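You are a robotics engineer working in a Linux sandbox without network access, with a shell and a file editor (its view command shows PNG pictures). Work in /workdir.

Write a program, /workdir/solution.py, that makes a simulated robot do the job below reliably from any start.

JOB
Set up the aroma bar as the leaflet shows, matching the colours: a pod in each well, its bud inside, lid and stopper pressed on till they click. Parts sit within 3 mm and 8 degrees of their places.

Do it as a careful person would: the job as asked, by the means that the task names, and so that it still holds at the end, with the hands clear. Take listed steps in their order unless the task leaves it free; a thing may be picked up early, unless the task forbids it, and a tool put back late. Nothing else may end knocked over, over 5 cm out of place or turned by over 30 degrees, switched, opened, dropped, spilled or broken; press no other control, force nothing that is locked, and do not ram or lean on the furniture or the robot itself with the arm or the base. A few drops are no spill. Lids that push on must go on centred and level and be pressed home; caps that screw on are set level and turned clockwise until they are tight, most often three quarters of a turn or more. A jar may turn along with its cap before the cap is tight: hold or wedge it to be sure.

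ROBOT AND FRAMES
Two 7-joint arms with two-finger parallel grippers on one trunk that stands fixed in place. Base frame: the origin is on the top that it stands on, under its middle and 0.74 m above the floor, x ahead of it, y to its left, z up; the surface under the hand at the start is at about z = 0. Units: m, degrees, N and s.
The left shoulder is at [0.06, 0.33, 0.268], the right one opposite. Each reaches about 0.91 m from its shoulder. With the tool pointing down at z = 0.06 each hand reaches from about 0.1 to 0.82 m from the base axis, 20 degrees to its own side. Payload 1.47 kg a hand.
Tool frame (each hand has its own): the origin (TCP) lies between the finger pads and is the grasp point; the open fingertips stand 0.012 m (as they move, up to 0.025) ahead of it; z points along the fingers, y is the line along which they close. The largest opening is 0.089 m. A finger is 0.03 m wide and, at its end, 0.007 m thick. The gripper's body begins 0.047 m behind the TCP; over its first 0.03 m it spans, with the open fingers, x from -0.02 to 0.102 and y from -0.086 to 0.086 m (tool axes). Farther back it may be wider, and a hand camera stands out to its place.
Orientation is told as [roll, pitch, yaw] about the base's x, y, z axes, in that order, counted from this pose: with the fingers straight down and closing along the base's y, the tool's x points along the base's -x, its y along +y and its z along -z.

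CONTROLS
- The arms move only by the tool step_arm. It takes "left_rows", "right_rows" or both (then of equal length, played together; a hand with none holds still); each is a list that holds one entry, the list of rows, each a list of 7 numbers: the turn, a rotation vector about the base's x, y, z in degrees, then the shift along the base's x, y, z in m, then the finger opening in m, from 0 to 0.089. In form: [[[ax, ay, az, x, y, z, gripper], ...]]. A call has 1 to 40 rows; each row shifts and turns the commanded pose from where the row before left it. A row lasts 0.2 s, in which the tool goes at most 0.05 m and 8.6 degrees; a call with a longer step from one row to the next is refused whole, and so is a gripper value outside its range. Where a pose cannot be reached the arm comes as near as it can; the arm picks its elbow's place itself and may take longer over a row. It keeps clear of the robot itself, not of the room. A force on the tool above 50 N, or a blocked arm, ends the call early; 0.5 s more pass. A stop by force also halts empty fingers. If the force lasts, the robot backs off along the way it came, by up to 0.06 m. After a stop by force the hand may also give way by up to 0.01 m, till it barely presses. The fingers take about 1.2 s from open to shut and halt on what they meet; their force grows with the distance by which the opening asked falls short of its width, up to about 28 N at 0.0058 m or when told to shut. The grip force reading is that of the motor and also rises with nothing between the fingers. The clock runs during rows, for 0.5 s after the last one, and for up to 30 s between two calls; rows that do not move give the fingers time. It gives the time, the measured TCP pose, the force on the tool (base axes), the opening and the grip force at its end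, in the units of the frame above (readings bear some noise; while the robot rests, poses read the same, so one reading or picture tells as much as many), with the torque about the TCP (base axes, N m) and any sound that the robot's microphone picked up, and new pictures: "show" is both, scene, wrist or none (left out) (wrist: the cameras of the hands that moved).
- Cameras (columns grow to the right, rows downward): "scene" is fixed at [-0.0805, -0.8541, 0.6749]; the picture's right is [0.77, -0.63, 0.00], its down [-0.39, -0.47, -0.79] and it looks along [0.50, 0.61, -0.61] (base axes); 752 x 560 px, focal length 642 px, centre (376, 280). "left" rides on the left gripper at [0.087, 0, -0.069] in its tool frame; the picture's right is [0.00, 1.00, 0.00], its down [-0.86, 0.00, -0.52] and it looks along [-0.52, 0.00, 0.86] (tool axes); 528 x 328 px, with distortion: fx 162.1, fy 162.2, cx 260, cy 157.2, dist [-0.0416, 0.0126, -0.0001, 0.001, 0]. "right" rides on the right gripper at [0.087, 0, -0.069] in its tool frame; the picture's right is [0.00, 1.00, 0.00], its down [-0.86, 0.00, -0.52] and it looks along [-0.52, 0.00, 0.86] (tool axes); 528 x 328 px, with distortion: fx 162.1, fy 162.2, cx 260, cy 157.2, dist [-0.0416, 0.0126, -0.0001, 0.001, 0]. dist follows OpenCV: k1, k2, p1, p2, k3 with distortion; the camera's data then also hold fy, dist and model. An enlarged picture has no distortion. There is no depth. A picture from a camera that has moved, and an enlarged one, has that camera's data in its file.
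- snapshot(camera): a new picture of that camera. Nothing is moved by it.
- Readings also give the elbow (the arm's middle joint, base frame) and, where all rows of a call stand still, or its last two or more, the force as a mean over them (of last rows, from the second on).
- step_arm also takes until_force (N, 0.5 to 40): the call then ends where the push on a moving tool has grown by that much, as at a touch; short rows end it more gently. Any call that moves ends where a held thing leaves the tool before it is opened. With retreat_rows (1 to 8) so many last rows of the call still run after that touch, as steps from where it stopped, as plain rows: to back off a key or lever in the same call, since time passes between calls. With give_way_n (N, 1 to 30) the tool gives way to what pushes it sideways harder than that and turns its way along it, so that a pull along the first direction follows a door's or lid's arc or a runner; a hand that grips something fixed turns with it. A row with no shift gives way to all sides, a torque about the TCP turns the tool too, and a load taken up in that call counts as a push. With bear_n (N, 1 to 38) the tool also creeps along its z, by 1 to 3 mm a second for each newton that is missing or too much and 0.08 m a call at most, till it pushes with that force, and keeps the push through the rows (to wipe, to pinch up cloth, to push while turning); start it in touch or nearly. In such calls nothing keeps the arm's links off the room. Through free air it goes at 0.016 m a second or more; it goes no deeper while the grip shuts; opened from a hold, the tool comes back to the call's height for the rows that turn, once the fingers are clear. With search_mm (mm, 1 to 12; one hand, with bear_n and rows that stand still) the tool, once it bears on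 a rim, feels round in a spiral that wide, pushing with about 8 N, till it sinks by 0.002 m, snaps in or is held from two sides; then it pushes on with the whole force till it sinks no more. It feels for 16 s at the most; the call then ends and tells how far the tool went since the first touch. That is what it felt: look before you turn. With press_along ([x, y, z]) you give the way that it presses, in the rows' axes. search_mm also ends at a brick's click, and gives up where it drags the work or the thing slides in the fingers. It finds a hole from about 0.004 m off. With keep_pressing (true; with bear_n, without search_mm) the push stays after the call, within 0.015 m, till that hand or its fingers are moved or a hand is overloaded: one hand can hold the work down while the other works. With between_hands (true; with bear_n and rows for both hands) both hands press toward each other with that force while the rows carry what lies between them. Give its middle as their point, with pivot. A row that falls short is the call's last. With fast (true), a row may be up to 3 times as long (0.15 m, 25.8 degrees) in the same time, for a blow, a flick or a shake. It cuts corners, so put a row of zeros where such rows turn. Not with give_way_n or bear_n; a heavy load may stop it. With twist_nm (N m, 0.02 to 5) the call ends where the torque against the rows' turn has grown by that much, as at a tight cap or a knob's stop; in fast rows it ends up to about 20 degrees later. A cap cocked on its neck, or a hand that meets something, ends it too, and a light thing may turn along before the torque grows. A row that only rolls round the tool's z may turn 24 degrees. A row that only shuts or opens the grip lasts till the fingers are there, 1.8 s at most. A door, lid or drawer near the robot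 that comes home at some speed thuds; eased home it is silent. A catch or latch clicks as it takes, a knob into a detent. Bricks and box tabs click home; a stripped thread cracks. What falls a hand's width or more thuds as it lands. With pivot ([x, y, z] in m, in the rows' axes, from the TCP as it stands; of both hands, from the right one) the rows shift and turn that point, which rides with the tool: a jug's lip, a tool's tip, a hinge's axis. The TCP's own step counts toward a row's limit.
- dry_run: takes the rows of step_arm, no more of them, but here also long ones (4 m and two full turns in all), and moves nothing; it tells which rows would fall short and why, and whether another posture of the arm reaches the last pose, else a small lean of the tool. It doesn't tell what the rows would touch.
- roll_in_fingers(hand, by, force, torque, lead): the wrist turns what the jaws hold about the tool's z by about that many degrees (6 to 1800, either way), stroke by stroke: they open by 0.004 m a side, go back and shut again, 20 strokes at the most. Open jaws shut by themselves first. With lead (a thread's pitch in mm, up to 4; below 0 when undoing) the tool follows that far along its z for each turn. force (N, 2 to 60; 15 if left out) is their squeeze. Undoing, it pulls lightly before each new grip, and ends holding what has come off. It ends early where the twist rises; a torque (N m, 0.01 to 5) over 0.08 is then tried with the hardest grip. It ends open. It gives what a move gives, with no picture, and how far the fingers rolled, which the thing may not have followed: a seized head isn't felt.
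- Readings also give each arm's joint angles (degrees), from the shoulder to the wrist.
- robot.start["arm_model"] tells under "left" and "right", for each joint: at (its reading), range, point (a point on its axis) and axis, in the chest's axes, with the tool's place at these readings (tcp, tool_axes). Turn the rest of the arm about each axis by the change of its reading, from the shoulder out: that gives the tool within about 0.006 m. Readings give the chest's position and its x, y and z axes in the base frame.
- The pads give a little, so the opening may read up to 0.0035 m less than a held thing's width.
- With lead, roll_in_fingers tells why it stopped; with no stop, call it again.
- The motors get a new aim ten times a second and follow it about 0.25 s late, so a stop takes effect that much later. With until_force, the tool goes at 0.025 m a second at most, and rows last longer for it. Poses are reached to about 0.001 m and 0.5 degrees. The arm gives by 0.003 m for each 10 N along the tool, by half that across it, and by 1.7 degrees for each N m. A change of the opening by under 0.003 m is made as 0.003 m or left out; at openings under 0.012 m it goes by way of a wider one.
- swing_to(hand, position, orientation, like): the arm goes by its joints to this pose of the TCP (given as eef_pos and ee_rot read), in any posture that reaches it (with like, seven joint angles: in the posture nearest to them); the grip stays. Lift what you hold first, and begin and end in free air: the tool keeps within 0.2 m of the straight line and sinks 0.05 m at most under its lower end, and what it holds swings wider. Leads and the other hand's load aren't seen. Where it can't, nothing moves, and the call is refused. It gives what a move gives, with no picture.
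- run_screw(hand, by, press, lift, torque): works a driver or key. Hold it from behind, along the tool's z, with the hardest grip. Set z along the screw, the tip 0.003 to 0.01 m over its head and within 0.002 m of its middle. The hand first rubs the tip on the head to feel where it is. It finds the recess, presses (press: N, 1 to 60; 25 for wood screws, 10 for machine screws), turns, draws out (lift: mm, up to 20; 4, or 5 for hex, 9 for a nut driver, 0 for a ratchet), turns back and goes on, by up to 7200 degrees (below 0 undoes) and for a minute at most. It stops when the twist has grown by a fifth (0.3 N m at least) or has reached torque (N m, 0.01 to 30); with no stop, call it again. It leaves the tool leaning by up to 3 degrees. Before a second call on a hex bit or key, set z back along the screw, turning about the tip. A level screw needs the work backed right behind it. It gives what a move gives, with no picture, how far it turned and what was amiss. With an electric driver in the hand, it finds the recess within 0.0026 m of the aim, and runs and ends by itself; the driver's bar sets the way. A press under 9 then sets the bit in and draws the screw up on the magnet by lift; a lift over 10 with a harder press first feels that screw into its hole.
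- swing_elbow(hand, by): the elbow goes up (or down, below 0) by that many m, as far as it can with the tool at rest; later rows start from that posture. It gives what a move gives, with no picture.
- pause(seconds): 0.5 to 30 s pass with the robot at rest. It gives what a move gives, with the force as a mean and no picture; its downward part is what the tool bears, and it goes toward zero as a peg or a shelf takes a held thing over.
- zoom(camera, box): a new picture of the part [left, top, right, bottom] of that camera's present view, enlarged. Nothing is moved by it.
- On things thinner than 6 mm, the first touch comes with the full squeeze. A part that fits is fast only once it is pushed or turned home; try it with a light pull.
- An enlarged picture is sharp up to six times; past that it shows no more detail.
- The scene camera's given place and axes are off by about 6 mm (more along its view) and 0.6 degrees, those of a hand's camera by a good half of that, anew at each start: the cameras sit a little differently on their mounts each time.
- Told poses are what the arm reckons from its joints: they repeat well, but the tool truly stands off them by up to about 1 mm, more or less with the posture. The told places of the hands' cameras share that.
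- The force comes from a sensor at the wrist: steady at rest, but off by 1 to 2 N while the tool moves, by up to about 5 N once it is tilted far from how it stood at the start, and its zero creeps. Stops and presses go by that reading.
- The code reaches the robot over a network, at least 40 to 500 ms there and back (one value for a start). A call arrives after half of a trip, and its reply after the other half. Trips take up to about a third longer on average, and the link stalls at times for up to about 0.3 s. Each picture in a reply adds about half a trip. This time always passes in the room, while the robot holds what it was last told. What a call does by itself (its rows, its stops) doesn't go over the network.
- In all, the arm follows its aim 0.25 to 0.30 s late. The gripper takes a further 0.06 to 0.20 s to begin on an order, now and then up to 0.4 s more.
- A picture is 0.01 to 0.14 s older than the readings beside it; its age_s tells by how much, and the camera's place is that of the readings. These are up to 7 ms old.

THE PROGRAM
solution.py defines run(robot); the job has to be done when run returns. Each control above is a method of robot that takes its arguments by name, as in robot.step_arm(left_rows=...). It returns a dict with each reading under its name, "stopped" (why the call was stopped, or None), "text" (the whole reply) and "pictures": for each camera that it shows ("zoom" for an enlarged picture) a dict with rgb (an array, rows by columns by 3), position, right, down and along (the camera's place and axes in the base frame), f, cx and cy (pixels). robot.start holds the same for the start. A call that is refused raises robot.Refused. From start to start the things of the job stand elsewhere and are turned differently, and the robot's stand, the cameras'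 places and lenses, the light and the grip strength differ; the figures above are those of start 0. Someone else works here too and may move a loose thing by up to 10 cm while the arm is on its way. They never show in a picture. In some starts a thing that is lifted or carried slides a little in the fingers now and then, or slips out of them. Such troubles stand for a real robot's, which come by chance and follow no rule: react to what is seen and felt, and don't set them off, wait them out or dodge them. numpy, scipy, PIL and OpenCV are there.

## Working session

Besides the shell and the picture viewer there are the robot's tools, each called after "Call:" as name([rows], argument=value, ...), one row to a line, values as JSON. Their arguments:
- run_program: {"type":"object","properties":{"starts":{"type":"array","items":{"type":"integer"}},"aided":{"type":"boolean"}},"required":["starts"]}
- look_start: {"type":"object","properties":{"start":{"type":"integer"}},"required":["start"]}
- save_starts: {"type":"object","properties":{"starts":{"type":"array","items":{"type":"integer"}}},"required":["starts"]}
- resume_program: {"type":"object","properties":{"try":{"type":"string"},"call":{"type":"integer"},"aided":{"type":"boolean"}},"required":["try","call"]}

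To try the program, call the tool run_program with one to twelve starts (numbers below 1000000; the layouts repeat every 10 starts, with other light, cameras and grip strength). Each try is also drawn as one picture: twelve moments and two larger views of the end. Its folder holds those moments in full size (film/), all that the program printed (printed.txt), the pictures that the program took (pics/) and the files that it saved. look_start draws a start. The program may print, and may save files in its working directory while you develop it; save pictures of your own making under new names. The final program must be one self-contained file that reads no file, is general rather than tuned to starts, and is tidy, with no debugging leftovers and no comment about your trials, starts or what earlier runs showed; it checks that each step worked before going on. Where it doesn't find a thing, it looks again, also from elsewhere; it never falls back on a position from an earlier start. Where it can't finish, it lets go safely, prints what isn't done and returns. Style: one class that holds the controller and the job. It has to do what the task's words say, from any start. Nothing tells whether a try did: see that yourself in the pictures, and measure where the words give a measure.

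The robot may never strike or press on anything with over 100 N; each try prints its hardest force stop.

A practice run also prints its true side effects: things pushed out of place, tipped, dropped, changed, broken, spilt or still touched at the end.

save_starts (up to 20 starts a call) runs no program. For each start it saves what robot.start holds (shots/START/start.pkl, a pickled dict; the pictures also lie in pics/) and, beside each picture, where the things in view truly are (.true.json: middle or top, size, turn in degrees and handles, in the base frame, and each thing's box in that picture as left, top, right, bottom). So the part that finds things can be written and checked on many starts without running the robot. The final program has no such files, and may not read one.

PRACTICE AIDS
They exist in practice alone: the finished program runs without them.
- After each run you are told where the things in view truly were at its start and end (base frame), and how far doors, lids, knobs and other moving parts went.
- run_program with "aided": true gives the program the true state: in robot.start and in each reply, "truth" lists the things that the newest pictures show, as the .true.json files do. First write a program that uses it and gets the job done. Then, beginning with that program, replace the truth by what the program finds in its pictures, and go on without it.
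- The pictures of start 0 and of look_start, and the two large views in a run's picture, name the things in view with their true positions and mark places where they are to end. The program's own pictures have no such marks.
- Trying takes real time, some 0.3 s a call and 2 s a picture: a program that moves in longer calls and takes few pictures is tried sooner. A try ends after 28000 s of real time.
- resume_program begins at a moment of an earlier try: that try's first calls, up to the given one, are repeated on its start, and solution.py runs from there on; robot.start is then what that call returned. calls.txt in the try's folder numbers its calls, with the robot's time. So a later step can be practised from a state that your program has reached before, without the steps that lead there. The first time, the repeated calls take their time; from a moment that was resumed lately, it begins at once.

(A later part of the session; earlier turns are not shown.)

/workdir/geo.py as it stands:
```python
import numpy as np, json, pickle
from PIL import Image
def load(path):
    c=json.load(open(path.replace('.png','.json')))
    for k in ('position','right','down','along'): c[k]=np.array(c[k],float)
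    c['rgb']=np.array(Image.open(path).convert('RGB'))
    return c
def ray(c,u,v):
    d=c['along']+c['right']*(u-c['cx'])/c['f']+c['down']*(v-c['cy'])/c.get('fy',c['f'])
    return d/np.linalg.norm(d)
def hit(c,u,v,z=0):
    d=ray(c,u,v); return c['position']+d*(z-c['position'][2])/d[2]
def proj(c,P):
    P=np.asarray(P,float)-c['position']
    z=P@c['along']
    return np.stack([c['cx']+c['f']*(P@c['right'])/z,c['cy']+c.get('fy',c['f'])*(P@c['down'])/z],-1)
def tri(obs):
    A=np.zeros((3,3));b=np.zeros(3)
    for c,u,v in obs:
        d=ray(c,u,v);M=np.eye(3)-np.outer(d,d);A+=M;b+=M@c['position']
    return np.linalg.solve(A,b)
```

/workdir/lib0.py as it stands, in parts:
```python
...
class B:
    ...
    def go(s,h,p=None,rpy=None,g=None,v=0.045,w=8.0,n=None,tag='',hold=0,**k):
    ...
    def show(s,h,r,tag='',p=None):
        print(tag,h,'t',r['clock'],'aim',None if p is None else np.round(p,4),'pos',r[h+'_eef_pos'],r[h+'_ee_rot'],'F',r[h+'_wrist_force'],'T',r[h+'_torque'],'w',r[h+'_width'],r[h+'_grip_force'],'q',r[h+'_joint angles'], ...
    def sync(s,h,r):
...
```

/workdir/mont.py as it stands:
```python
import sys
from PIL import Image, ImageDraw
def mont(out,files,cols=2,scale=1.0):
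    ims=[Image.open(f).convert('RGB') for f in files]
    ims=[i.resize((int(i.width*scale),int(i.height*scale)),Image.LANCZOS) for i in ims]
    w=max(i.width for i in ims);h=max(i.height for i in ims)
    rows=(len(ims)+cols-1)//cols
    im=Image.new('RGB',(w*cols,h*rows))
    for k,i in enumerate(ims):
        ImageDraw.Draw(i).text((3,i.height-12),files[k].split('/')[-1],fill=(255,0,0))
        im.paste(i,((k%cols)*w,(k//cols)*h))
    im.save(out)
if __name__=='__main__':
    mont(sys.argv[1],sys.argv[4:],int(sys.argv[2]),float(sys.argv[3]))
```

```bash
cd /workdir; d=$(ls -d runs/* | tail -1); cat $d/printed.txt; ls $d/pics; python3 mont.py v/a.png 3 1 $(ls $d/pics/*.png | grep -v 000_ | grep -v scene)
```

```text
DRY left [0.04, 0, 0.08] [0, 0, 0] left hand would fall short: row 7, 8 (row 7: the arm would meet the robot's body; short by 0.007 m and 0.0 degrees; no clear posture reaches the last pose from here)
{'stopped': None, 'text': "left hand would fall short: row 7, 8 (row 7: the arm would meet the robot's body; short by 0.007 m and 0.0 degrees; no clear posture reaches the last pose from here)", 'left hand would fall short': "row 7, 8 (row 7: the arm would meet the robot's body; short by 0.007 m and 0.0 degrees; no clear posture reaches the last pose from here)", 'truth': [{'name': 'aroma plinth', 'centre': [0.253, -0.114, 0.014], 'size': [0.3, 0.116, 0.028], 'yaw': -54.0, 'tilt': 0, 'foot_top_z': [0.0, 0.028]}, {'name': 'aroma pod', 'centre': [0.092, 0.039, 0.024], 'size': [0.056, 0.056, 0.048], 'yaw': -36.0, 'tilt': 0, 'foot_top_z': [0.0, 0.048]}, {'name': 'sample bud', 'centre': [0.317, 0.035, 0.014], 'size': [0.036, 0.023, 0.02], 'yaw': 33.0, 'tilt': 0, 'foot_top_z': [0.004, 0.024]}, {'name': 'aroma pod', 'centre': [0.331, 0.277, 0.024], 'size': [0.056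, 0.056, 0.048], 'yaw': 97.0, 'tilt': 0, 'foot_top_z': [0.0, 0.048]}, {'name': 'sample bud', 'centre': [0.239, 0.118, 0.014], 'size': [0.036, 0.023, 0.02], 'yaw': 45.0, 'tilt': 0, 'foot_top_z': [0.004, 0.024]}, {'name': 'aroma pod', 'centre': [0.097, 0.199, 0.024], 'size': [0.056, 0.056, 0.048], 'yaw': 148.0, 'tilt': 0, 'foot_top_z': [0.0, 0.048]}, {'name': 'sample bud', 'centre': [0.278, 0.077, 0.014], 'size': [0.036, 0.023, 0.02], 'yaw': 57.0, 'tilt': 0, 'foot_top_z': [0.004, 0.024]}, {'name': 'pod lid', 'centre': [0.536, -0.396, 0.007], 'size': [0.058, 0.058, 0.014], 'yaw': 159.0, 'tilt': 0, 'foot_top_z': [0.0, 0.014]}, {'name': 'pod stopper', 'centre': [0.409, -0.011, 0.011], 'size': [0.02, 0.02, 0.021], 'yaw': 71.0, 'tilt': 0, 'foot_top_z': [0.0, 0.021]}, {'name': 'pod lid', 'centre': [0.43, -0.252, 0.007], 'size': [0.058, 0.058, 0.014], 'yaw': -35.0, 'tilt': 0, 'foot_top_z': [0.0, 0.014]}, {'name': 'pod stopper', 'centre': [0.498, -0.299, 0.011], 'size': [0.02, 0.02, 0.021], 'yaw': -12.0, 'tilt': 0, 'foot_top_z': [0.0, 0.021]}, {'name': 'pod lid', 'centre': [0.604, -0.283, 0.007], 'size': [0.058, 0.058, 0.014], 'yaw': 139.0, 'tilt': 0, 'foot_top_z': [0.0, 0.014]}, {'name': 'pod stopper', 'centre': [0.328, -0.393, 0.011], 'size': [0.02, 0.02, 0.021], 'yaw': 162.0, 'tilt': 0, 'foot_top_z': [0.0, 0.021]}, {'name': 'leaflet', 'centre': [0.534, 0.062, 0.133], 'size': [0.42, 0.193, 0.265], 'yaw': -43.0, 'tilt': 0, 'foot_top_z': [0.0, 0.265]}, {'name': 'stopper block', 'centre': [0.474, -0.113, 0.008], 'size': [0.14, 0.05, 0.016], 'yaw': -45.0, 'tilt': 0, 'foot_top_z': [0.0, 0.016]}, {'name': 'sample dish', 'centre': [0.277, 0.076, 0.006], 'size': [0.2, 0.08, 0.011], 'yaw': -47.0, 'tilt': 0, 'foot_top_z': [0.0, 0.011]}], 'pictures': {}}
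DRY left [0.04, 0, 0.08] [0, 0, 90] left hand would fall short: row 8 (row 8: the arm would meet the robot's body; short by 0.052 m and 9.0 degrees; no clear posture reaches the last pose from here)
DRY left [0.092, 0.039, 0.03] [0, 0, 170] every row is in reach
DRY left [0.092, 0.039, 0.03] [0, 0, -170] left hand would fall short: row 6, 7, 8 (row 6: joint 2, 7 at its end (1 is at the shoulder); short by 0.028 m and 10.0 degrees; another posture of the arm reaches the last pose)
DRY left [0.097, 0.199, 0.03] [0, 0, 0] left hand would fall short: row 8 (row 8: joint 2, 4 at its end (1 is at the shoulder); short by 0.05 m and 0.0 degrees; no clear posture reaches the last pose from here; it does with the tool turned by [11.0, 11.0, 0.0] degrees about the base axes)
DRY left [0.097, 0.199, 0.03] [0, 0, 100] left hand would fall short: row 8 (row 8: joint 2, 4 at its end (1 is at the shoulder); short by 0.05 m and 9.0 degrees; another posture of the arm reaches the last pose)
DRY right [0.097, 0.199, 0.03] [0, 0, 0] right hand would fall short: row 8 (row 8: the arm would meet the other arm; short by 0.033 m and 0.0 degrees; no clear posture reaches the last pose from here; it does with the tool turned by [11.0, 11.0, 0.0] degrees about the base axes)
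DRY right [0.097, 0.199, 0.03] [0, 0, 70] right hand would fall short: row 8 (row 8: the arm would meet the other arm; short by 0.033 m and 4.0 degrees; no clear posture reaches the last pose from here; it does with the tool turned by [-6.0, 14.0, 0.0] degrees about the base axes)
DRY right [0.097, 0.199, 0.03] [0, 0, -90] right hand would fall short: row 8 (row 8: the arm would meet the other arm; short by 0.042 m and 6.0 degrees; no clear posture reaches the last pose from here; it does with the tool turned by [21.0, 21.0, 0.0] degrees about the base axes)
DRY right [0.097, 0.199, 0.03] [0, 0, -170] right hand would fall short: row 8 (row 8: the arm would meet the other arm; short by 0.033 m and 8.0 degrees; no clear posture reaches the last pose from here; it does with the tool turned by [15.0, 3.0, 0.0] degrees about the base axes)
DRY right [0.85, -0.3, 0.03] [0, 0, 0] right hand would fall short: row 7, 8 (row 7: joint 1 at its end (1 is at the shoulder); short by 0.017 m and 0.0 degrees; no clear posture reaches the last pose from here)
DRY right [0.49, 0.03, 0.33] [0, 0, 0] right hand would fall short: row 7, 8 (row 7: the arm would meet the other arm; short by 0.035 m and 0.0 degrees; no clear posture reaches the last pose from here; it does with the tool turned by [21.0, 21.0, 0.0] degrees about the base axes)
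 left t 4.1 aim [0.3  0.2  0.25] pos [0.2998, 0.1996, 0.2493] [-0.3, 0.0, 60.3] F [-0.2, -0.1, 0.2] T [0.01, -0.03, 0.0] w 0.0887 0.0 q [7.2, -43.5, 16.9, 148.2, 12.1, 74.0, -103.4] STOP None {"left joints allow a turn about the tool's z of": [170.0, -230.0]}
clock: 4.1
left_eef_pos: [0.2998, 0.1996, 0.2493]
left_ee_rot: [-0.3, 0.0, 60.3]
left_wrist_force: [-0.2, -0.1, 0.2]
left_torque: [0.01, -0.03, 0.0]
left_width: 0.0887
left_grip_force: 0.0
left_joint angles: [7.2, -43.5, 16.9, 148.2, 12.1, 74.0, -103.4]
left_elbow: [-0.106, 0.3349, 0.5151]
right_eef_pos: [0.4095, -0.2772, 0.3502]
right_ee_rot: [0.0, 0.0, 0.0]
right_wrist_force: [0.0, 0.2, 0.0]
right_torque: [-0.03, 0.0, 0.0]
right_width: 0.0887
right_grip_force: 0.2
right_joint angles: [82.3, -45.3, -47.6, 117.9, -31.9, 95.5, -138.8]
right_elbow: [0.0741, -0.5169, 0.4991]
left joints allow a turn about the tool's z of: [170.0, -230.0]
chest position: [-0.0, 0.0, 0.268]
chest axes: [[1.0, 0.0, 0.0], [0.0, 1.0, 0.0], [0.0, 0.0, 1.0]]
 left t 7.8 aim [0.25 0.1  0.25] pos [0.25, 0.1006, 0.2498] [-0.4, 0.0, 170.2] F [0.1, 0.0, -0.2] T [0.0, 0.02, 0.0] w 0.0887 0.1 q [-15.2, -58.4, 46.8, 141.5, 38.1, 87.3, 2.1] STOP None {"left joints allow a turn about the tool's z of": [290.0, -100.0]}
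1.96 times; it has an f, cx and cy of its own {'position': array([0.335 , 0.0858, 0.3206]), 'right': array([-0.1727, -0.985 , -0.005 ]), 'down': array([-0.8443,  0.1455,  0.5159]), 'along': array([-0.5074,  0.0932, -0.8566]), 'f': 317.3, 'cx': 264.9, 'cy': 318.7, 'age_s': 0.083, 'rgb': (328, 528, 3)}
0.97 times; it has an f, cx and cy of its own {'position': array([0.335 , 0.0859, 0.3206]), 'right': array([-0.1733, -0.9848, -0.0045]), 'down': array([-0.844 ,  0.1463,  0.516 ]), 'along': array([-0.5076,  0.0932, -0.8566]), 'f': 157.4, 'cx': 261.6, 'cy': 157.0, 'age_s': 0.09, 'rgb': (328, 528, 3)}
5.26 times; it has an f, cx and cy of its own {'position': array([0.335 , 0.0859, 0.3205]), 'right': array([-0.1735, -0.9848, -0.0044]), 'down': array([-0.8439,  0.1464,  0.5162]), 'along': array([-0.5078,  0.0932, -0.8564]), 'f': 853.0, 'cx': 264.6, 'cy': 684.2, 'age_s': 0.075, 'rgb': (328, 528, 3)}
1.96 times; it has an f, cx and cy of its own {'position': array([0.335 , 0.0859, 0.3205]), 'right': array([-0.1735, -0.9848, -0.0044]), 'down': array([-0.8439,  0.1465,  0.5162]), 'along': array([-0.5078,  0.0932, -0.8564]), 'f': 318.0, 'cx': 264.9, 'cy': -4.2, 'age_s': 0.072, 'rgb': (328, 528, 3)}
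 left t 10.9 aim [0.25 0.1  0.25] pos [0.2501, 0.1007, 0.2497] [-0.3, 0.0, 170.0] F [-0.1, 0.0, -0.1] T [0.0, -0.02, 0.0] w 0.0 22.7 q [-15.2, -58.3, 46.8, 141.5, 38.1, 87.2, 1.9] STOP None {"left joints allow a turn about the tool's z of": [290.0, -100.0]}
 left t 13.1 aim [0.25 0.1  0.25] pos [0.2501, 0.1007, 0.2496] [-0.3, 0.0, 170.0] F [-0.3, 0.2, 0.0] T [-0.03, -0.04, 0.0] w 0.0556 0.1 q [-15.2, -58.3, 46.8, 141.5, 38.1, 87.2, 1.9] STOP None {"left joints allow a turn about the tool's z of": [290.0, -100.0]}
 right t 15.1 aim [ 0.43  -0.252  0.1  ] pos [0.4295, -0.2522, 0.0995] [-0.2, 0.1, -30.1] F [-0.3, 0.4, 0.0] T [-0.06, -0.04, 0.01] w 0.0887 0.1 q [92.5, -27.9, -80.9, 143.7, -38.3, 48.2, -109.3] STOP None {"right joints allow a turn about the tool's z of": [310.0, -80.0]}
 right t 16.5 aim [ 0.43  -0.252  0.05 ] pos [0.43, -0.252, 0.0504] [0.0, 0.0, -30.0] F [-0.2, 0.2, 0.4] T [-0.03, -0.03, 0.0] w 0.0887 0.1 q [107.8, -24.6, -99.5, 145.2, -41.7, 38.2, -107.8] STOP None {"right joints allow a turn about the tool's z of": [310.0, -80.0]}
000_left.json
000_left.png
000_right.json
000_right.png
000_scene.json
000_scene.png
013_left.json
013_left.png
013_scene.json
013_scene.png
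014_left.json
014_left.png
015_zoom.json
015_zoom.png
016_zoom.json
016_zoom.png
017_zoom.json
017_zoom.png
018_zoom.json
018_zoom.png
019_left.json
019_left.png
021_zoom.json
021_zoom.png
022_left.json
022_left.png
023_right.json
023_right.png
024_zoom.json
024_zoom.png
025_right.json
025_right.png
027_zoom.json
027_zoom.png
```

View /workdir/v/a.png

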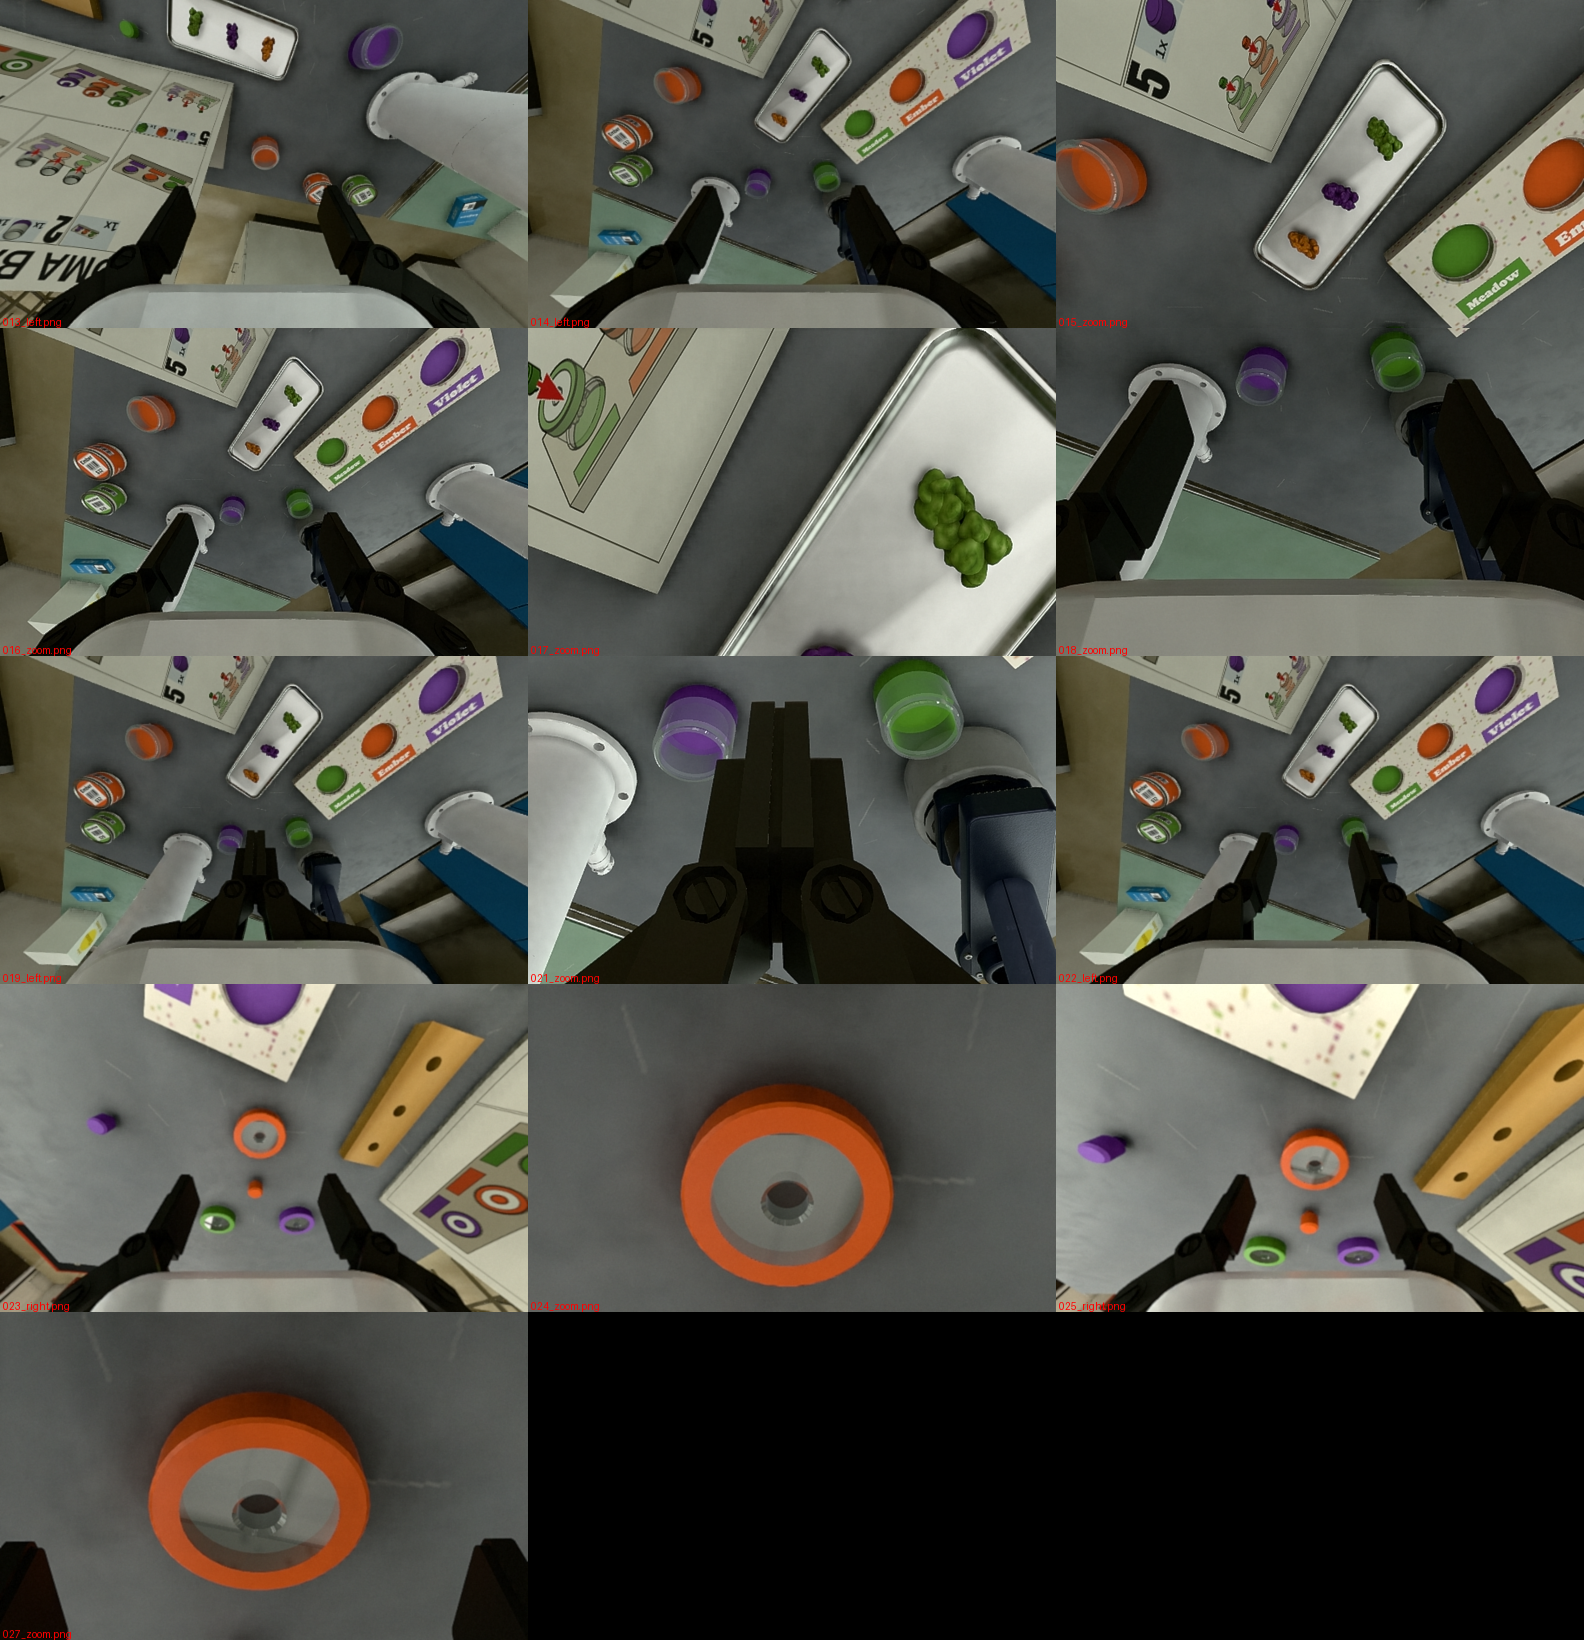

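```bash
cd /workdir; cat >> lib0.py <<'E'
    def zoom(s,cam,P,rad,c=None):
        c=c or (s.r.start['pictures']['scene'] if cam=='scene' else None)
        if c is None:
            c=s.r.snapshot(camera=cam)['pictures'][cam]
        d=np.array(P)-c['position'];z=d@c['along'];x=d@c['right']/z;y=d@c['down']/z
        if 'dist' in c:
            r2=x*x+y*y;k=1+c['dist'][0]*r2+c['dist'][1]*r2*r2;x*=k;y*=k
        u=c['cx']+c['f']*x;v=c['cy']+c['f']*y;H,W=c['rgb'].shape[:2];h=c['f']*rad/z;w=h*W/H
        box=[int(max(0,u-w)),int(max(0,v-h)),int(min(W,u+w)),int(min(H,v+h))]
        return s.r.zoom(camera=cam,box=box)
E
cat lib0.py > solution.py; cat >> solution.py <<'E'
def run(robot):
    b=B(robot)
    b.zoom('scene',[0.482,0.363,0.024],0.04)
    b.zoom('scene',[0.166,0.144,0.011],0.055)
    b.go('left',[0.45,0.45,0.3],[0,0,62])
    b.go('left',[0.38,0.45,0.05],[0,0,62])
    b.zoom('scene',[0.38,0.45,0.2],0.18)
    b.zoom('scene',[0.38,0.45,0.08],0.065)
    b.go('left',g=0.02)
    b.zoom('scene',[0.38,0.45,0.08],0.065)
    b.go('left',None,[0,0,146])
    b.zoom('scene',[0.38,0.45,0.2],0.18)
E
```

```text
(no output)
```

Call:
run_program(starts=[5])

```text
start 5: the program ran to its end; ended at 12 s after 10 calls; force stops 0; side effects: none; picture: runs/005_start5/film.png
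truly, at the start (base frame, m): aroma plinth middle [0.295, 0.126, 0.014], turned -139.0 degrees; aroma pod middle [0.482, 0.363, 0.024], turned -97.0 degrees; sample bud middle [0.426, 0.03, 0.014], turned -53.0 degrees; aroma pod middle [0.702, 0.239, 0.024], turned -129.0 degrees; sample bud middle [0.503, 0.114, 0.014], turned -41.0 degrees; aroma pod middle [0.593, 0.248, 0.024], turned -38.0 degrees; sample bud middle [0.465, 0.072, 0.014], turned -29.0 degrees; pod lid middle [-0.01, -0.111, 0.007], turned 158.0 degrees; pod stopper middle [0.166, 0.144, 0.011], turned -117.0 degrees; pod lid middle [0.151, -0.107, 0.007], turned 44.0 degrees; pod stopper middle [0.178, -0.022, 0.011], turned -157.0 degrees; pod lid middle [0.225, -0.214, 0.007], turned -40.0 degrees; pod stopper middle [0.168, -0.181, 0.011], turned 72.0 degrees; leaflet middle [0.575, -0.057, 0.133], turned -133.0 degrees; stopper block middle [0.311, -0.049, 0.008], turned -135.0 degrees; sample dish middle [0.464, 0.072, 0.006], turned -133.0 degrees
truly, at the end (base frame, m): aroma plinth middle [0.295, 0.126, 0.014], turned -139.0 degrees; aroma pod middle [0.482, 0.363, 0.024], turned -97.0 degrees; sample bud middle [0.426, 0.03, 0.014], turned -53.0 degrees; aroma pod middle [0.702, 0.239, 0.024], turned -129.0 degrees; sample bud middle [0.503, 0.114, 0.014], turned -41.0 degrees; aroma pod middle [0.593, 0.248, 0.024], turned -38.0 degrees; sample bud middle [0.465, 0.072, 0.014], turned -29.0 degrees; pod stopper middle [0.166, 0.144, 0.011], turned -117.0 degrees; pod lid middle [0.151, -0.107, 0.007], turned 44.0 degrees; pod stopper middle [0.178, -0.022, 0.011], turned -157.0 degrees; pod lid middle [0.225, -0.214, 0.007], turned -40.0 degrees; pod stopper middle [0.168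, -0.181, 0.011], turned 72.0 degrees; leaflet middle [0.575, -0.057, 0.133], turned -133.0 degrees; stopper block middle [0.311, -0.049, 0.008], turned -135.0 degrees; sample dish middle [0.464, 0.072, 0.006], turned -133.0 degrees; flower tin middle [0.233, -0.445, 0.023], turned -103.0 degrees
 left t 3.5 aim [0.45 0.45 0.3 ] pos [0.4499, 0.4486, 0.2994] [0.0, -0.1, 61.8] F [-0.1, -0.1, 0.0] T [0.01, -0.02, 0.0] w 0.0887 0.0 q [28.8, -18.7, -39.6, 119.5, -12.3, 75.4, -124.3] STOP None {"left joints allow a turn about the tool's z of": [90.0, -310.0]}
 left t 6.2 aim [0.38 0.45 0.05] pos [0.38, 0.4495, 0.0499] [0.0, -0.1, 61.8] F [-0.3, 0.5, 0.1] T [-0.07, -0.05, 0.0] w 0.0887 0.1 q [28.8, -4.7, -50.6, 155.1, -7.8, 27.9, -132.9] STOP None {"left joints allow a turn about the tool's z of": [80.0, -310.0]}
 left t 8.7 aim [0.38 0.45 0.05] pos [0.3802, 0.4499, 0.0498] [0.0, -0.1, 61.8] F [0.1, 0.1, -0.1] T [-0.01, 0.01, 0.01] w 0.0204 0.0 q [28.9, -4.6, -50.6, 155.1, -7.7, 27.9, -133.0] STOP None {"left joints allow a turn about the tool's z of": [80.0, -310.0]}
 left t 11.9 aim [0.38 0.45 0.05] pos [0.3809, 0.4494, 0.0504] [0.1, -0.1, 146.3] F [0.1, -0.1, 0.0] T [0.01, 0.01, 0.0] w 0.0204 0.1 q [20.8, -3.9, -42.1, 154.9, -5.6, 28.2, -50.1] STOP None {"left joints allow a turn about the tool's z of": [170.0, -220.0]}
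```

```bash
cd /workdir; d=$(ls -d runs/* | tail -1); python3 mont.py v/a.png 2 1 $(ls $d/pics/*zoom.png); for f in $d/pics/*zoom.json; do python3 -c "import json,sys;d=json.load(open('$f'));print(d['f'],d['cx'],d['cy'])"; done
```

```text
4511.4 407.3 -851.1
4857.2 -693.4 -168.7
865.1 300.2 272.8
2529.7 -151.1 -238.3
2529.7 -151.1 -238.3
865.1 300.2 272.8
```

View /workdir/v/a.png

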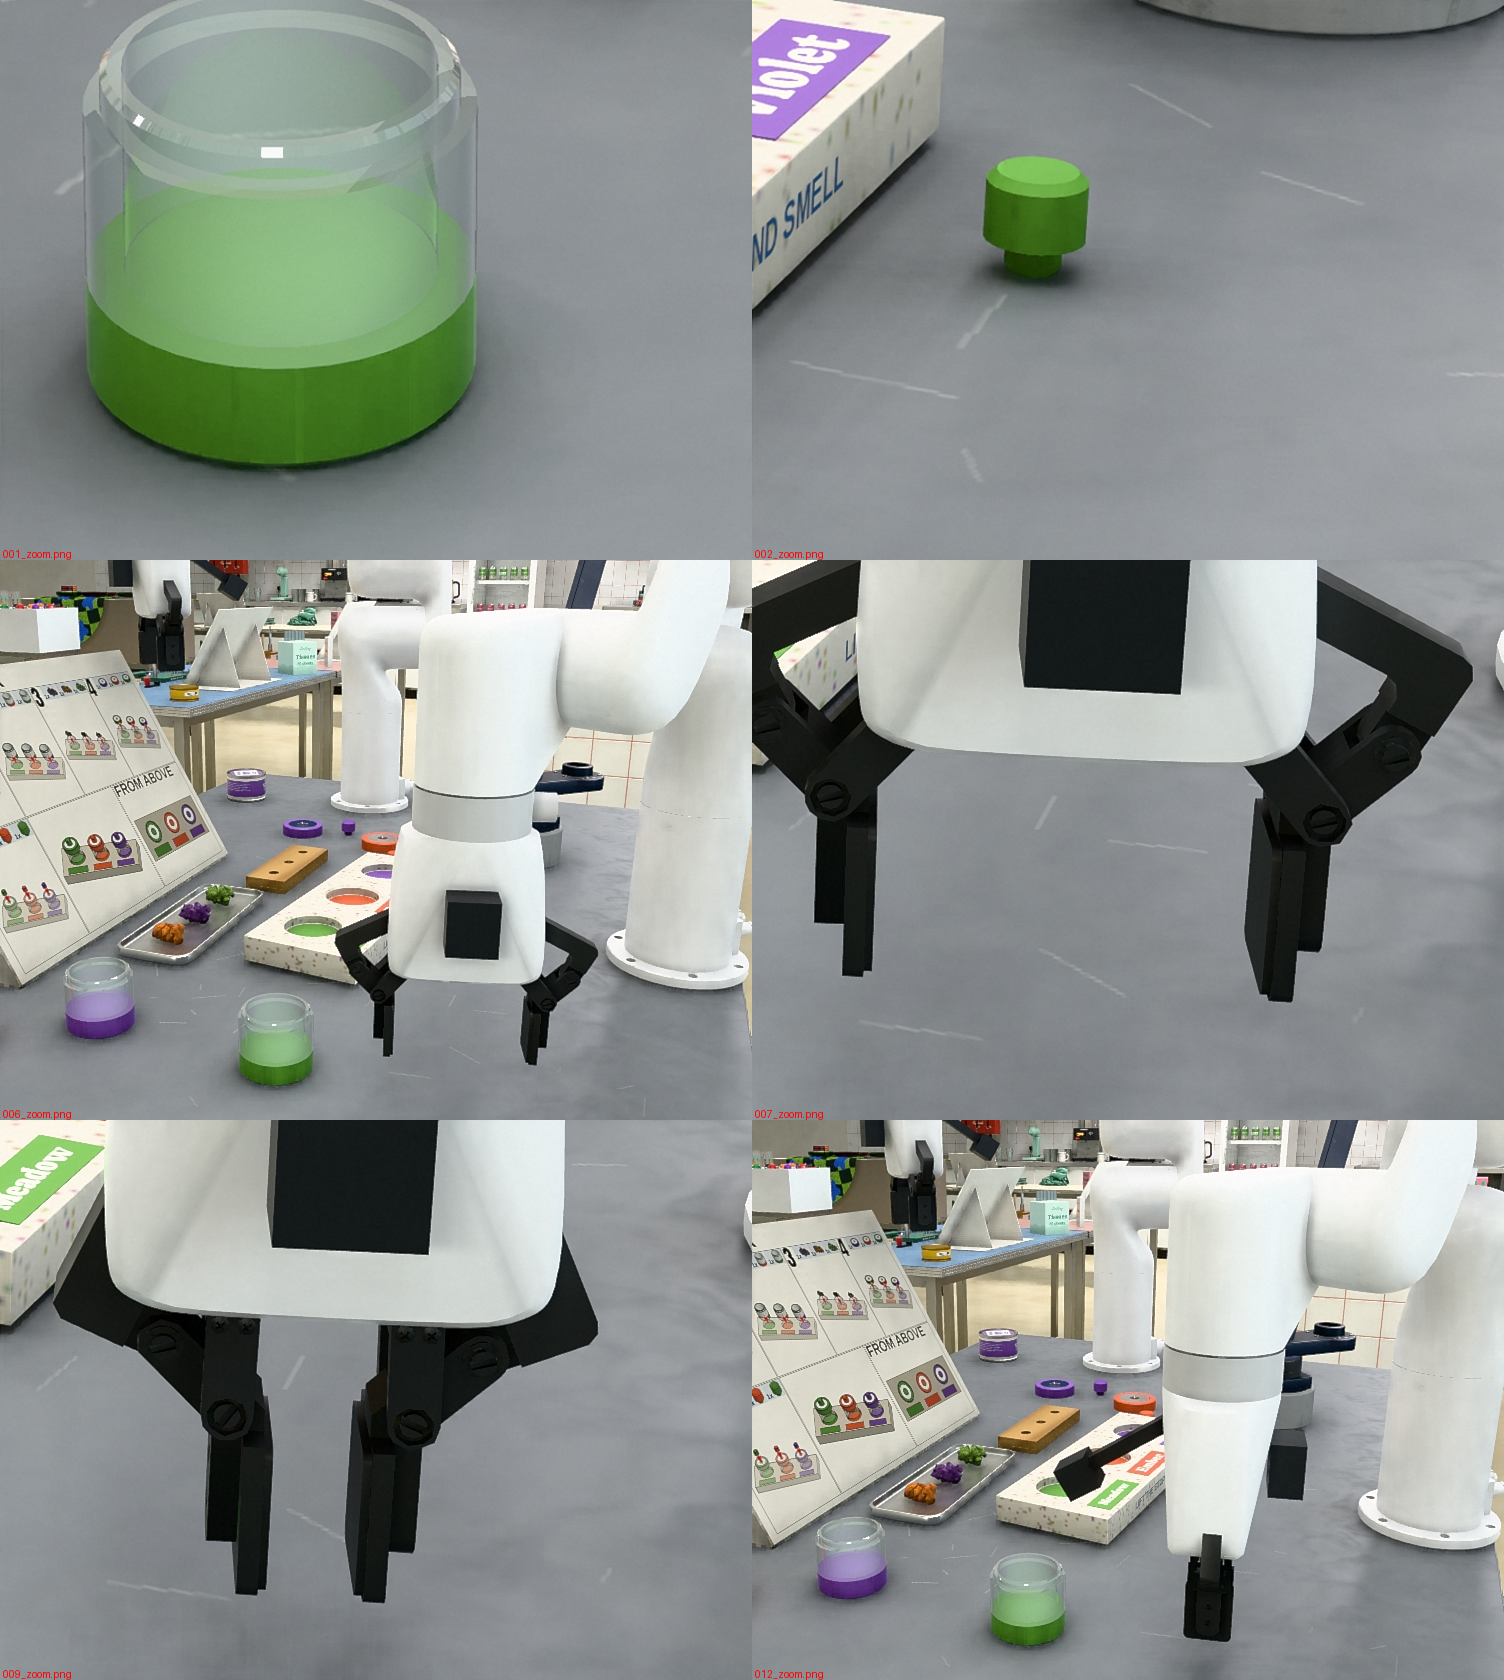

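```bash
cd /workdir; python3 - <<'E'
from geo import *
import cv2
c=load('runs/002_start8/pics/010_zoom.png')
src=np.float32([[36,234.5],[658,65],[739,294],[97,478]])
dst=np.float32([[-150,58],[150,58],[150,-58],[-150,-58]])
S=5
d2=np.float32([[(x+155)*S,(62-y)*S] for x,y in dst])
H=cv2.getPerspectiveTransform(src,d2)
im=cv2.warpPerspective(c['rgb'],H,(310*S,124*S),flags=cv2.INTER_CUBIC)
for x in range(-150,151,10):
    for y in range(-60,61,10):
        cv2.circle(im,((x+155)*S,(62-y)*S),2 if x%50 or y%50 else 4,(0,0,255),-1)
Image.fromarray(im).save('v/a.png')
print([hit(c,u,v,.028).round(4) for u,v in src])
E
```

```text
[array([0.2209, 0.0372, 0.028 ]), array([ 0.3971, -0.2066,  0.028 ]), array([ 0.3033, -0.2738,  0.028 ]), array([ 0.1274, -0.0314,  0.028 ])]
```

View /workdir/v/a.png

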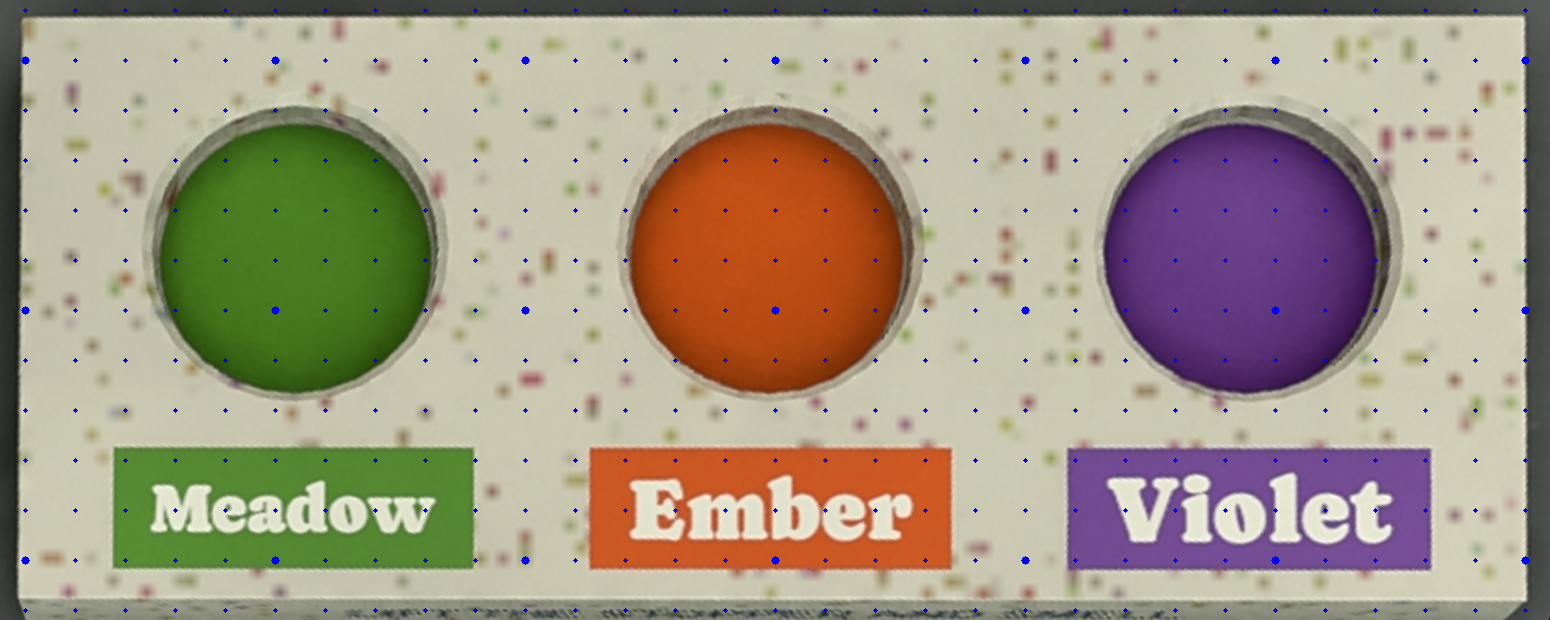

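```bash
cd /workdir; cat >> lib0.py <<'E'
    def truth(s,name,near):
        t=s.r.snapshot(camera='scene')['truth']
        c=[x for x in t if x['name']==name]
        x=min(c,key=lambda x:np.linalg.norm(np.array(x['centre'][:2])-near[:2]))
        print('TRUTH',x)
        return x
def tip(w): return 0.012-0.042+np.sqrt(0.0547**2-(0.035-(0.089-w)/2)**2)
E
sed -i "s/,'q',r\[h+'_joint angles'\]//; s/'left_','right_','chest'/'left','right','chest'/" lib0.py
cat lib0.py > solution.py; cat >> solution.py <<'E'
def run(robot):
    b=B(robot);h='right'
    b.go('left',[0.3,0.5,0.35],[0,0,60])
    a=np.radians(-34);well=np.array([0.348,-0.217])+0.012*np.array([-np.sin(a),np.cos(a)])
    b.go(h,[0.3,-0.1,0.2],[0,0,70])
    b.go(h,[0.305,0.099,0.12],[0,0,80],g=0.08)
    b.go(h,[0.305,0.099,0.024+tip(0.056)],v=0.02)
    b.go(h,g=0.045,tag='grip')
    b.go(h,[0.305,0.099,0.11],v=0.02,show='wrist')
    b.go(h,[0.3,-0.1,0.11],[0,0,70])
    b.go(h,[*well,0.09],[0,0,56],show='wrist')
    b.go(h,[*well,0.05],v=0.003,until_force=5,tag='down')
    b.go(h,g=0.07,tag='open')
    b.go(h,[*well,0.12],show='wrist')
    b.zoom(h,[*well,0.04],0.05)
    pod=b.truth('aroma pod',well)['centre']
    b.go(h,[0.375,-0.004,0.12],[0,0,38+0],g=0.045)
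    b.go(h,[0.375,-0.004,0.06])
    b.zoom(h,[0.375,-0.004,0.014],0.03)
    b.go(h,[0.375,-0.004,0.009+tip(0.02)],v=0.005,until_force=5)
    for g in(0.03,0.026,0.023,0.020):
        b.go(h,g=g,tag='grip')
    b.zoom(h,[0.375,-0.004,0.014],0.03)
    b.go(h,[0.375,-0.004,0.12],v=0.02)
    b.zoom(h,[0.375,-0.004,0.1],0.03)
    b.truth('sample bud',[0.375,-0.004])
E
```

```text
(no output)
```

Call:
run_program(starts=[9], aided=true)

```text
start 9: the program ran to its end; ended at 32 s after 29 calls; force stops 0; side effects: aroma bud orange is still touched; picture: runs/006_start9/film.png
truly, at the start (base frame, m): aroma plinth middle [0.348, -0.217, 0.014], turned -34.0 degrees; aroma pod middle [0.123, -0.058, 0.024], turned -156.0 degrees; sample bud middle [0.443, -0.096, 0.014], turned 26.0 degrees; aroma pod middle [0.305, 0.099, 0.024], turned -133.0 degrees; sample bud middle [0.375, -0.004, 0.014], turned 38.0 degrees; aroma pod middle [0.188, 0.042, 0.024], turned -47.0 degrees; sample bud middle [0.409, -0.05, 0.014], turned 50.0 degrees; pod lid middle [0.74, -0.398, 0.007], turned -9.0 degrees; pod stopper middle [0.515, -0.404, 0.011], turned 151.0 degrees; pod lid middle [0.538, -0.318, 0.007], turned -45.0 degrees; pod stopper middle [0.446, -0.411, 0.011], turned -101.0 degrees; pod lid middle [0.638, -0.335, 0.007], turned -159.0 degrees; pod stopper middle [0.499, -0.207, 0.011], turned 160.0 degrees; leaflet middle [0.583, 0.052, 0.133], turned -47.0 degrees; sample dish middle [0.409, -0.05, 0.006], turned -54.0 degrees; stopper block middle [0.545, -0.184, 0.008], turned -45.0 degrees
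truly, at the end (base frame, m): aroma plinth middle [0.348, -0.217, 0.014], turned -34.0 degrees; aroma pod middle [0.123, -0.058, 0.024], turned -156.0 degrees; sample bud middle [0.443, -0.096, 0.014], turned 26.0 degrees; aroma pod middle [0.355, -0.207, 0.042], turned -157.0 degrees; sample bud middle [0.375, -0.005, 0.028], turned 38.0 degrees; aroma pod middle [0.188, 0.042, 0.024], turned -47.0 degrees; sample bud middle [0.409, -0.05, 0.014], turned 50.0 degrees; pod lid middle [0.74, -0.398, 0.007], turned -9.0 degrees; pod stopper middle [0.515, -0.404, 0.011], turned 151.0 degrees; pod lid middle [0.538, -0.318, 0.007], turned -45.0 degrees; pod stopper middle [0.446, -0.411, 0.011], turned -101.0 degrees; pod lid middle [0.638, -0.335, 0.007], turned -159.0 degrees; pod stopper middle [0.499, -0.207, 0.011], turned 160.0 degrees; sample dish middle [0.409, -0.05, 0.006], turned -54.0 degrees; leaflet middle [0.583, 0.052, 0.133], turned -47.0 degrees; stopper block middle [0.545, -0.184, 0.008], turned -45.0 degrees
, 56.2] F [-0.9, 0.3, 0.9] T [0.0, -0.09, -0.01] w 0.0552 25.9 STOP stopped in row 11 (right hand): the force on the tool changed by as much as was asked; the commanded pose now lies on the row's line, as far along as the tool got {'stopped in row 11 (right hand)': "the force on the tool changed by as much as was asked; the commanded pose now lies on the row's line, as far along as the tool got"}
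open right t 19.4 aim [ 0.355  -0.207   0.0639] pos [0.355, -0.207, 0.0638] [0.1, 0.1, 56.2] F [-0.7, 0.3, 0.4] T [-0.04, -0.1, 0.0] w 0.0704 0.0 STOP None {}
 right t 20.4 aim [ 0.3547 -0.2071  0.12  ] pos [0.3548, -0.2073, 0.1198] [0.0, -0.1, 56.2] F [-0.5, -0.5, 0.5] T [0.07, -0.09, 0.0] w 0.0704 0.0 STOP None {}
TRUTH {'name': 'aroma pod', 'centre': [0.355, -0.207, 0.042], 'size': [0.056, 0.056, 0.048], 'yaw': -157.0, 'tilt': 0, 'foot_top_z': [0.018, 0.066]}
 right t 22.3 aim [ 0.375 -0.004  0.12 ] pos [0.3751, -0.0036, 0.1198] [-0.3, 0.3, 38.0] F [-0.6, -0.6, 0.2] T [0.09, -0.1, 0.0] w 0.0452 0.0 STOP None {}
 right t 23.5 aim [ 0.375 -0.004  0.06 ] pos [0.3749, -0.0046, 0.0598] [-0.2, 0.2, 38.1] F [-0.2, 0.1, 0.5] T [-0.01, -0.04, 0.0] w 0.0452 0.0 STOP None {}
 right t 25.4 aim [ 0.375  -0.004   0.0337] pos [0.3756, -0.0039, 0.0335] [-0.1, 0.1, 38.1] F [0.0, 0.0, 0.2] T [-0.01, -0.01, 0.0] w 0.0452 0.1 STOP None {}
grip right t 26.6 aim [ 0.375  -0.004   0.0337] pos [0.3756, -0.0039, 0.0334] [-0.1, 0.1, 38.1] F [-0.3, 0.2, 0.0] T [-0.04, -0.04, 0.0] w 0.0304 0.0 STOP None {}
grip right t 27.7 aim [ 0.375  -0.004   0.0337] pos [0.3755, -0.0039, 0.0334] [-0.1, 0.1, 38.1] F [-0.3, 0.5, 0.1] T [-0.08, -0.04, 0.0] w 0.0264 0.1 STOP None {}
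grip right t 29.1 aim [ 0.375  -0.004   0.0337] pos [0.3755, -0.0039, 0.0334] [-0.1, 0.1, 38.1] F [-0.2, 0.5, 0.0] T [-0.08, -0.03, 0.0] w 0.0232 0.1 STOP None {}
grip right t 30.5 aim [ 0.375  -0.004   0.0337] pos [0.3755, -0.0039, 0.0335] [-0.1, 0.1, 38.1] F [-0.2, 0.2, -0.2] T [-0.04, -0.03, 0.0] w 0.0196 0.1 STOP None {}
 right t 31.4 aim [ 0.375 -0.004  0.12 ] pos [0.3754, -0.0042, 0.0467] [-0.1, 0.1, 38.1] F [-0.5, 0.3, 0.3] T [-0.04, -0.08, -0.01] w 0.0208 1.5 STOP stopped in row 1 (right hand): the held thing left the tool; the commanded pose is now the measured one {'stopped in row 1 (right hand)': 'the held thing left the tool; the commanded pose is now the measured one'}
TRUTH {'name': 'sample bud', 'centre': [0.375, -0.005, 0.028], 'size': [0.036, 0.023, 0.02], 'yaw': 38.0, 'tilt': 0, 'foot_top_z': [0.018, 0.038]}
```

```bash
cd /workdir; d=$(ls -d runs/* | tail -1); head -14 $d/printed.txt; tail -1 $d/calls.txt; python3 mont.py v/a.png 3 1 $(ls $d/pics/*.png | grep -v 000_ | grep -v scene | sed -n '1,2p;5p;7p;9p;11p')
```

```text
 left t 3.6 aim [0.3  0.5  0.35] pos [0.3002, 0.4993, 0.3489] [0.1, 0.0, 60.0] F [-0.1, 0.0, 0.2] T [-0.01, -0.01, 0.01] w 0.0888 0.2 STOP None {}
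 right t 6.2 aim [ 0.3 -0.1  0.2] pos [0.3004, -0.0999, 0.2002] [-0.1, 0.2, 70.3] F [-0.1, -0.3, 0.9] T [0.04, -0.02, 0.0] w 0.0888 0.0 STOP None {}
 right t 7.8 aim [0.305 0.099 0.12 ] pos [0.3056, 0.0991, 0.1212] [0.1, 0.0, 80.1] F [0.1, -0.2, 0.5] T [0.03, 0.0, 0.0] w 0.08 0.1 STOP None {}
 right t 9.3 aim [0.305  0.099  0.0455] pos [0.3056, 0.0987, 0.0458] [0.1, -0.1, 80.1] F [-0.7, -0.1, 0.2] T [0.01, -0.11, 0.0] w 0.08 0.0 STOP None {}
grip right t 10.9 aim [0.305  0.099  0.0455] pos [0.3056, 0.0987, 0.046] [0.1, -0.1, 80.1] F [-0.7, 0.0, 0.4] T [0.0, -0.1, -0.01] w 0.0552 26.0 STOP None {}
 right t 12.3 aim [0.305 0.099 0.11 ] pos [0.3046, 0.0987, 0.1103] [0.1, -0.1, 80.1] F [-0.3, 0.0, -0.1] T [0.0, -0.05, -0.01] w 0.0552 25.8 STOP None {}
 right t 14.0 aim [ 0.3  -0.1   0.11] pos [0.3002, -0.1004, 0.1105] [0.2, 0.2, 70.2] F [0.2, -0.1, 0.0] T [-0.01, 0.04, -0.01] w 0.0552 26.0 STOP None {}
 right t 15.3 aim [ 0.3547 -0.2071  0.09  ] pos [0.3545, -0.2076, 0.0901] [0.0, 0.0, 56.2] F [-0.3, -0.1, -0.1] T [0.01, -0.04, 0.0] w 0.0552 25.7 STOP None {}
down right t 18.1 aim [ 0.3547 -0.2071  0.05  ] pos [0.355, -0.207, 0.0639] [0.1, 0.0, 56.2] F [-0.9, 0.3, 0.9] T [0.0, -0.09, -0.01] w 0.0552 25.9 STOP stopped in row 11 (right hand): the force on the tool changed by as much as was asked; the commanded pose now lies on the row's line, as far along as the tool got {'stopped in row 11 (right hand)': "the force on the tool changed by as much as was asked; the commanded pose now lies on the row's line, as far along as the tool got"}
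open right t 19.4 aim [ 0.355  -0.207   0.0639] pos [0.355, -0.207, 0.0638] [0.1, 0.1, 56.2] F [-0.7, 0.3, 0.4] T [-0.04, -0.1, 0.0] w 0.0704 0.0 STOP None {}
 right t 20.4 aim [ 0.3547 -0.2071  0.12  ] pos [0.3548, -0.2073, 0.1198] [0.0, -0.1, 56.2] F [-0.5, -0.5, 0.5] T [0.07, -0.09, 0.0] w 0.0704 0.0 STOP None {}
TRUTH {'name': 'aroma pod', 'centre': [0.355, -0.207, 0.042], 'size': [0.056, 0.056, 0.048], 'yaw': -157.0, 'tilt': 0, 'foot_top_z': [0.018, 0.066]}
 right t 22.3 aim [ 0.375 -0.004  0.12 ] pos [0.3751, -0.0036, 0.1198] [-0.3, 0.3, 38.0] F [-0.6, -0.6, 0.2] T [0.09, -0.1, 0.0] w 0.0452 0.0 STOP None {}
 right t 23.5 aim [ 0.375 -0.004  0.06 ] pos [0.3749, -0.0046, 0.0598] [-0.2, 0.2, 38.1] F [-0.2, 0.1, 0.5] T [-0.01, -0.04, 0.0] w 0.0452 0.0 STOP None {}
29 31.6 s snapshot
```

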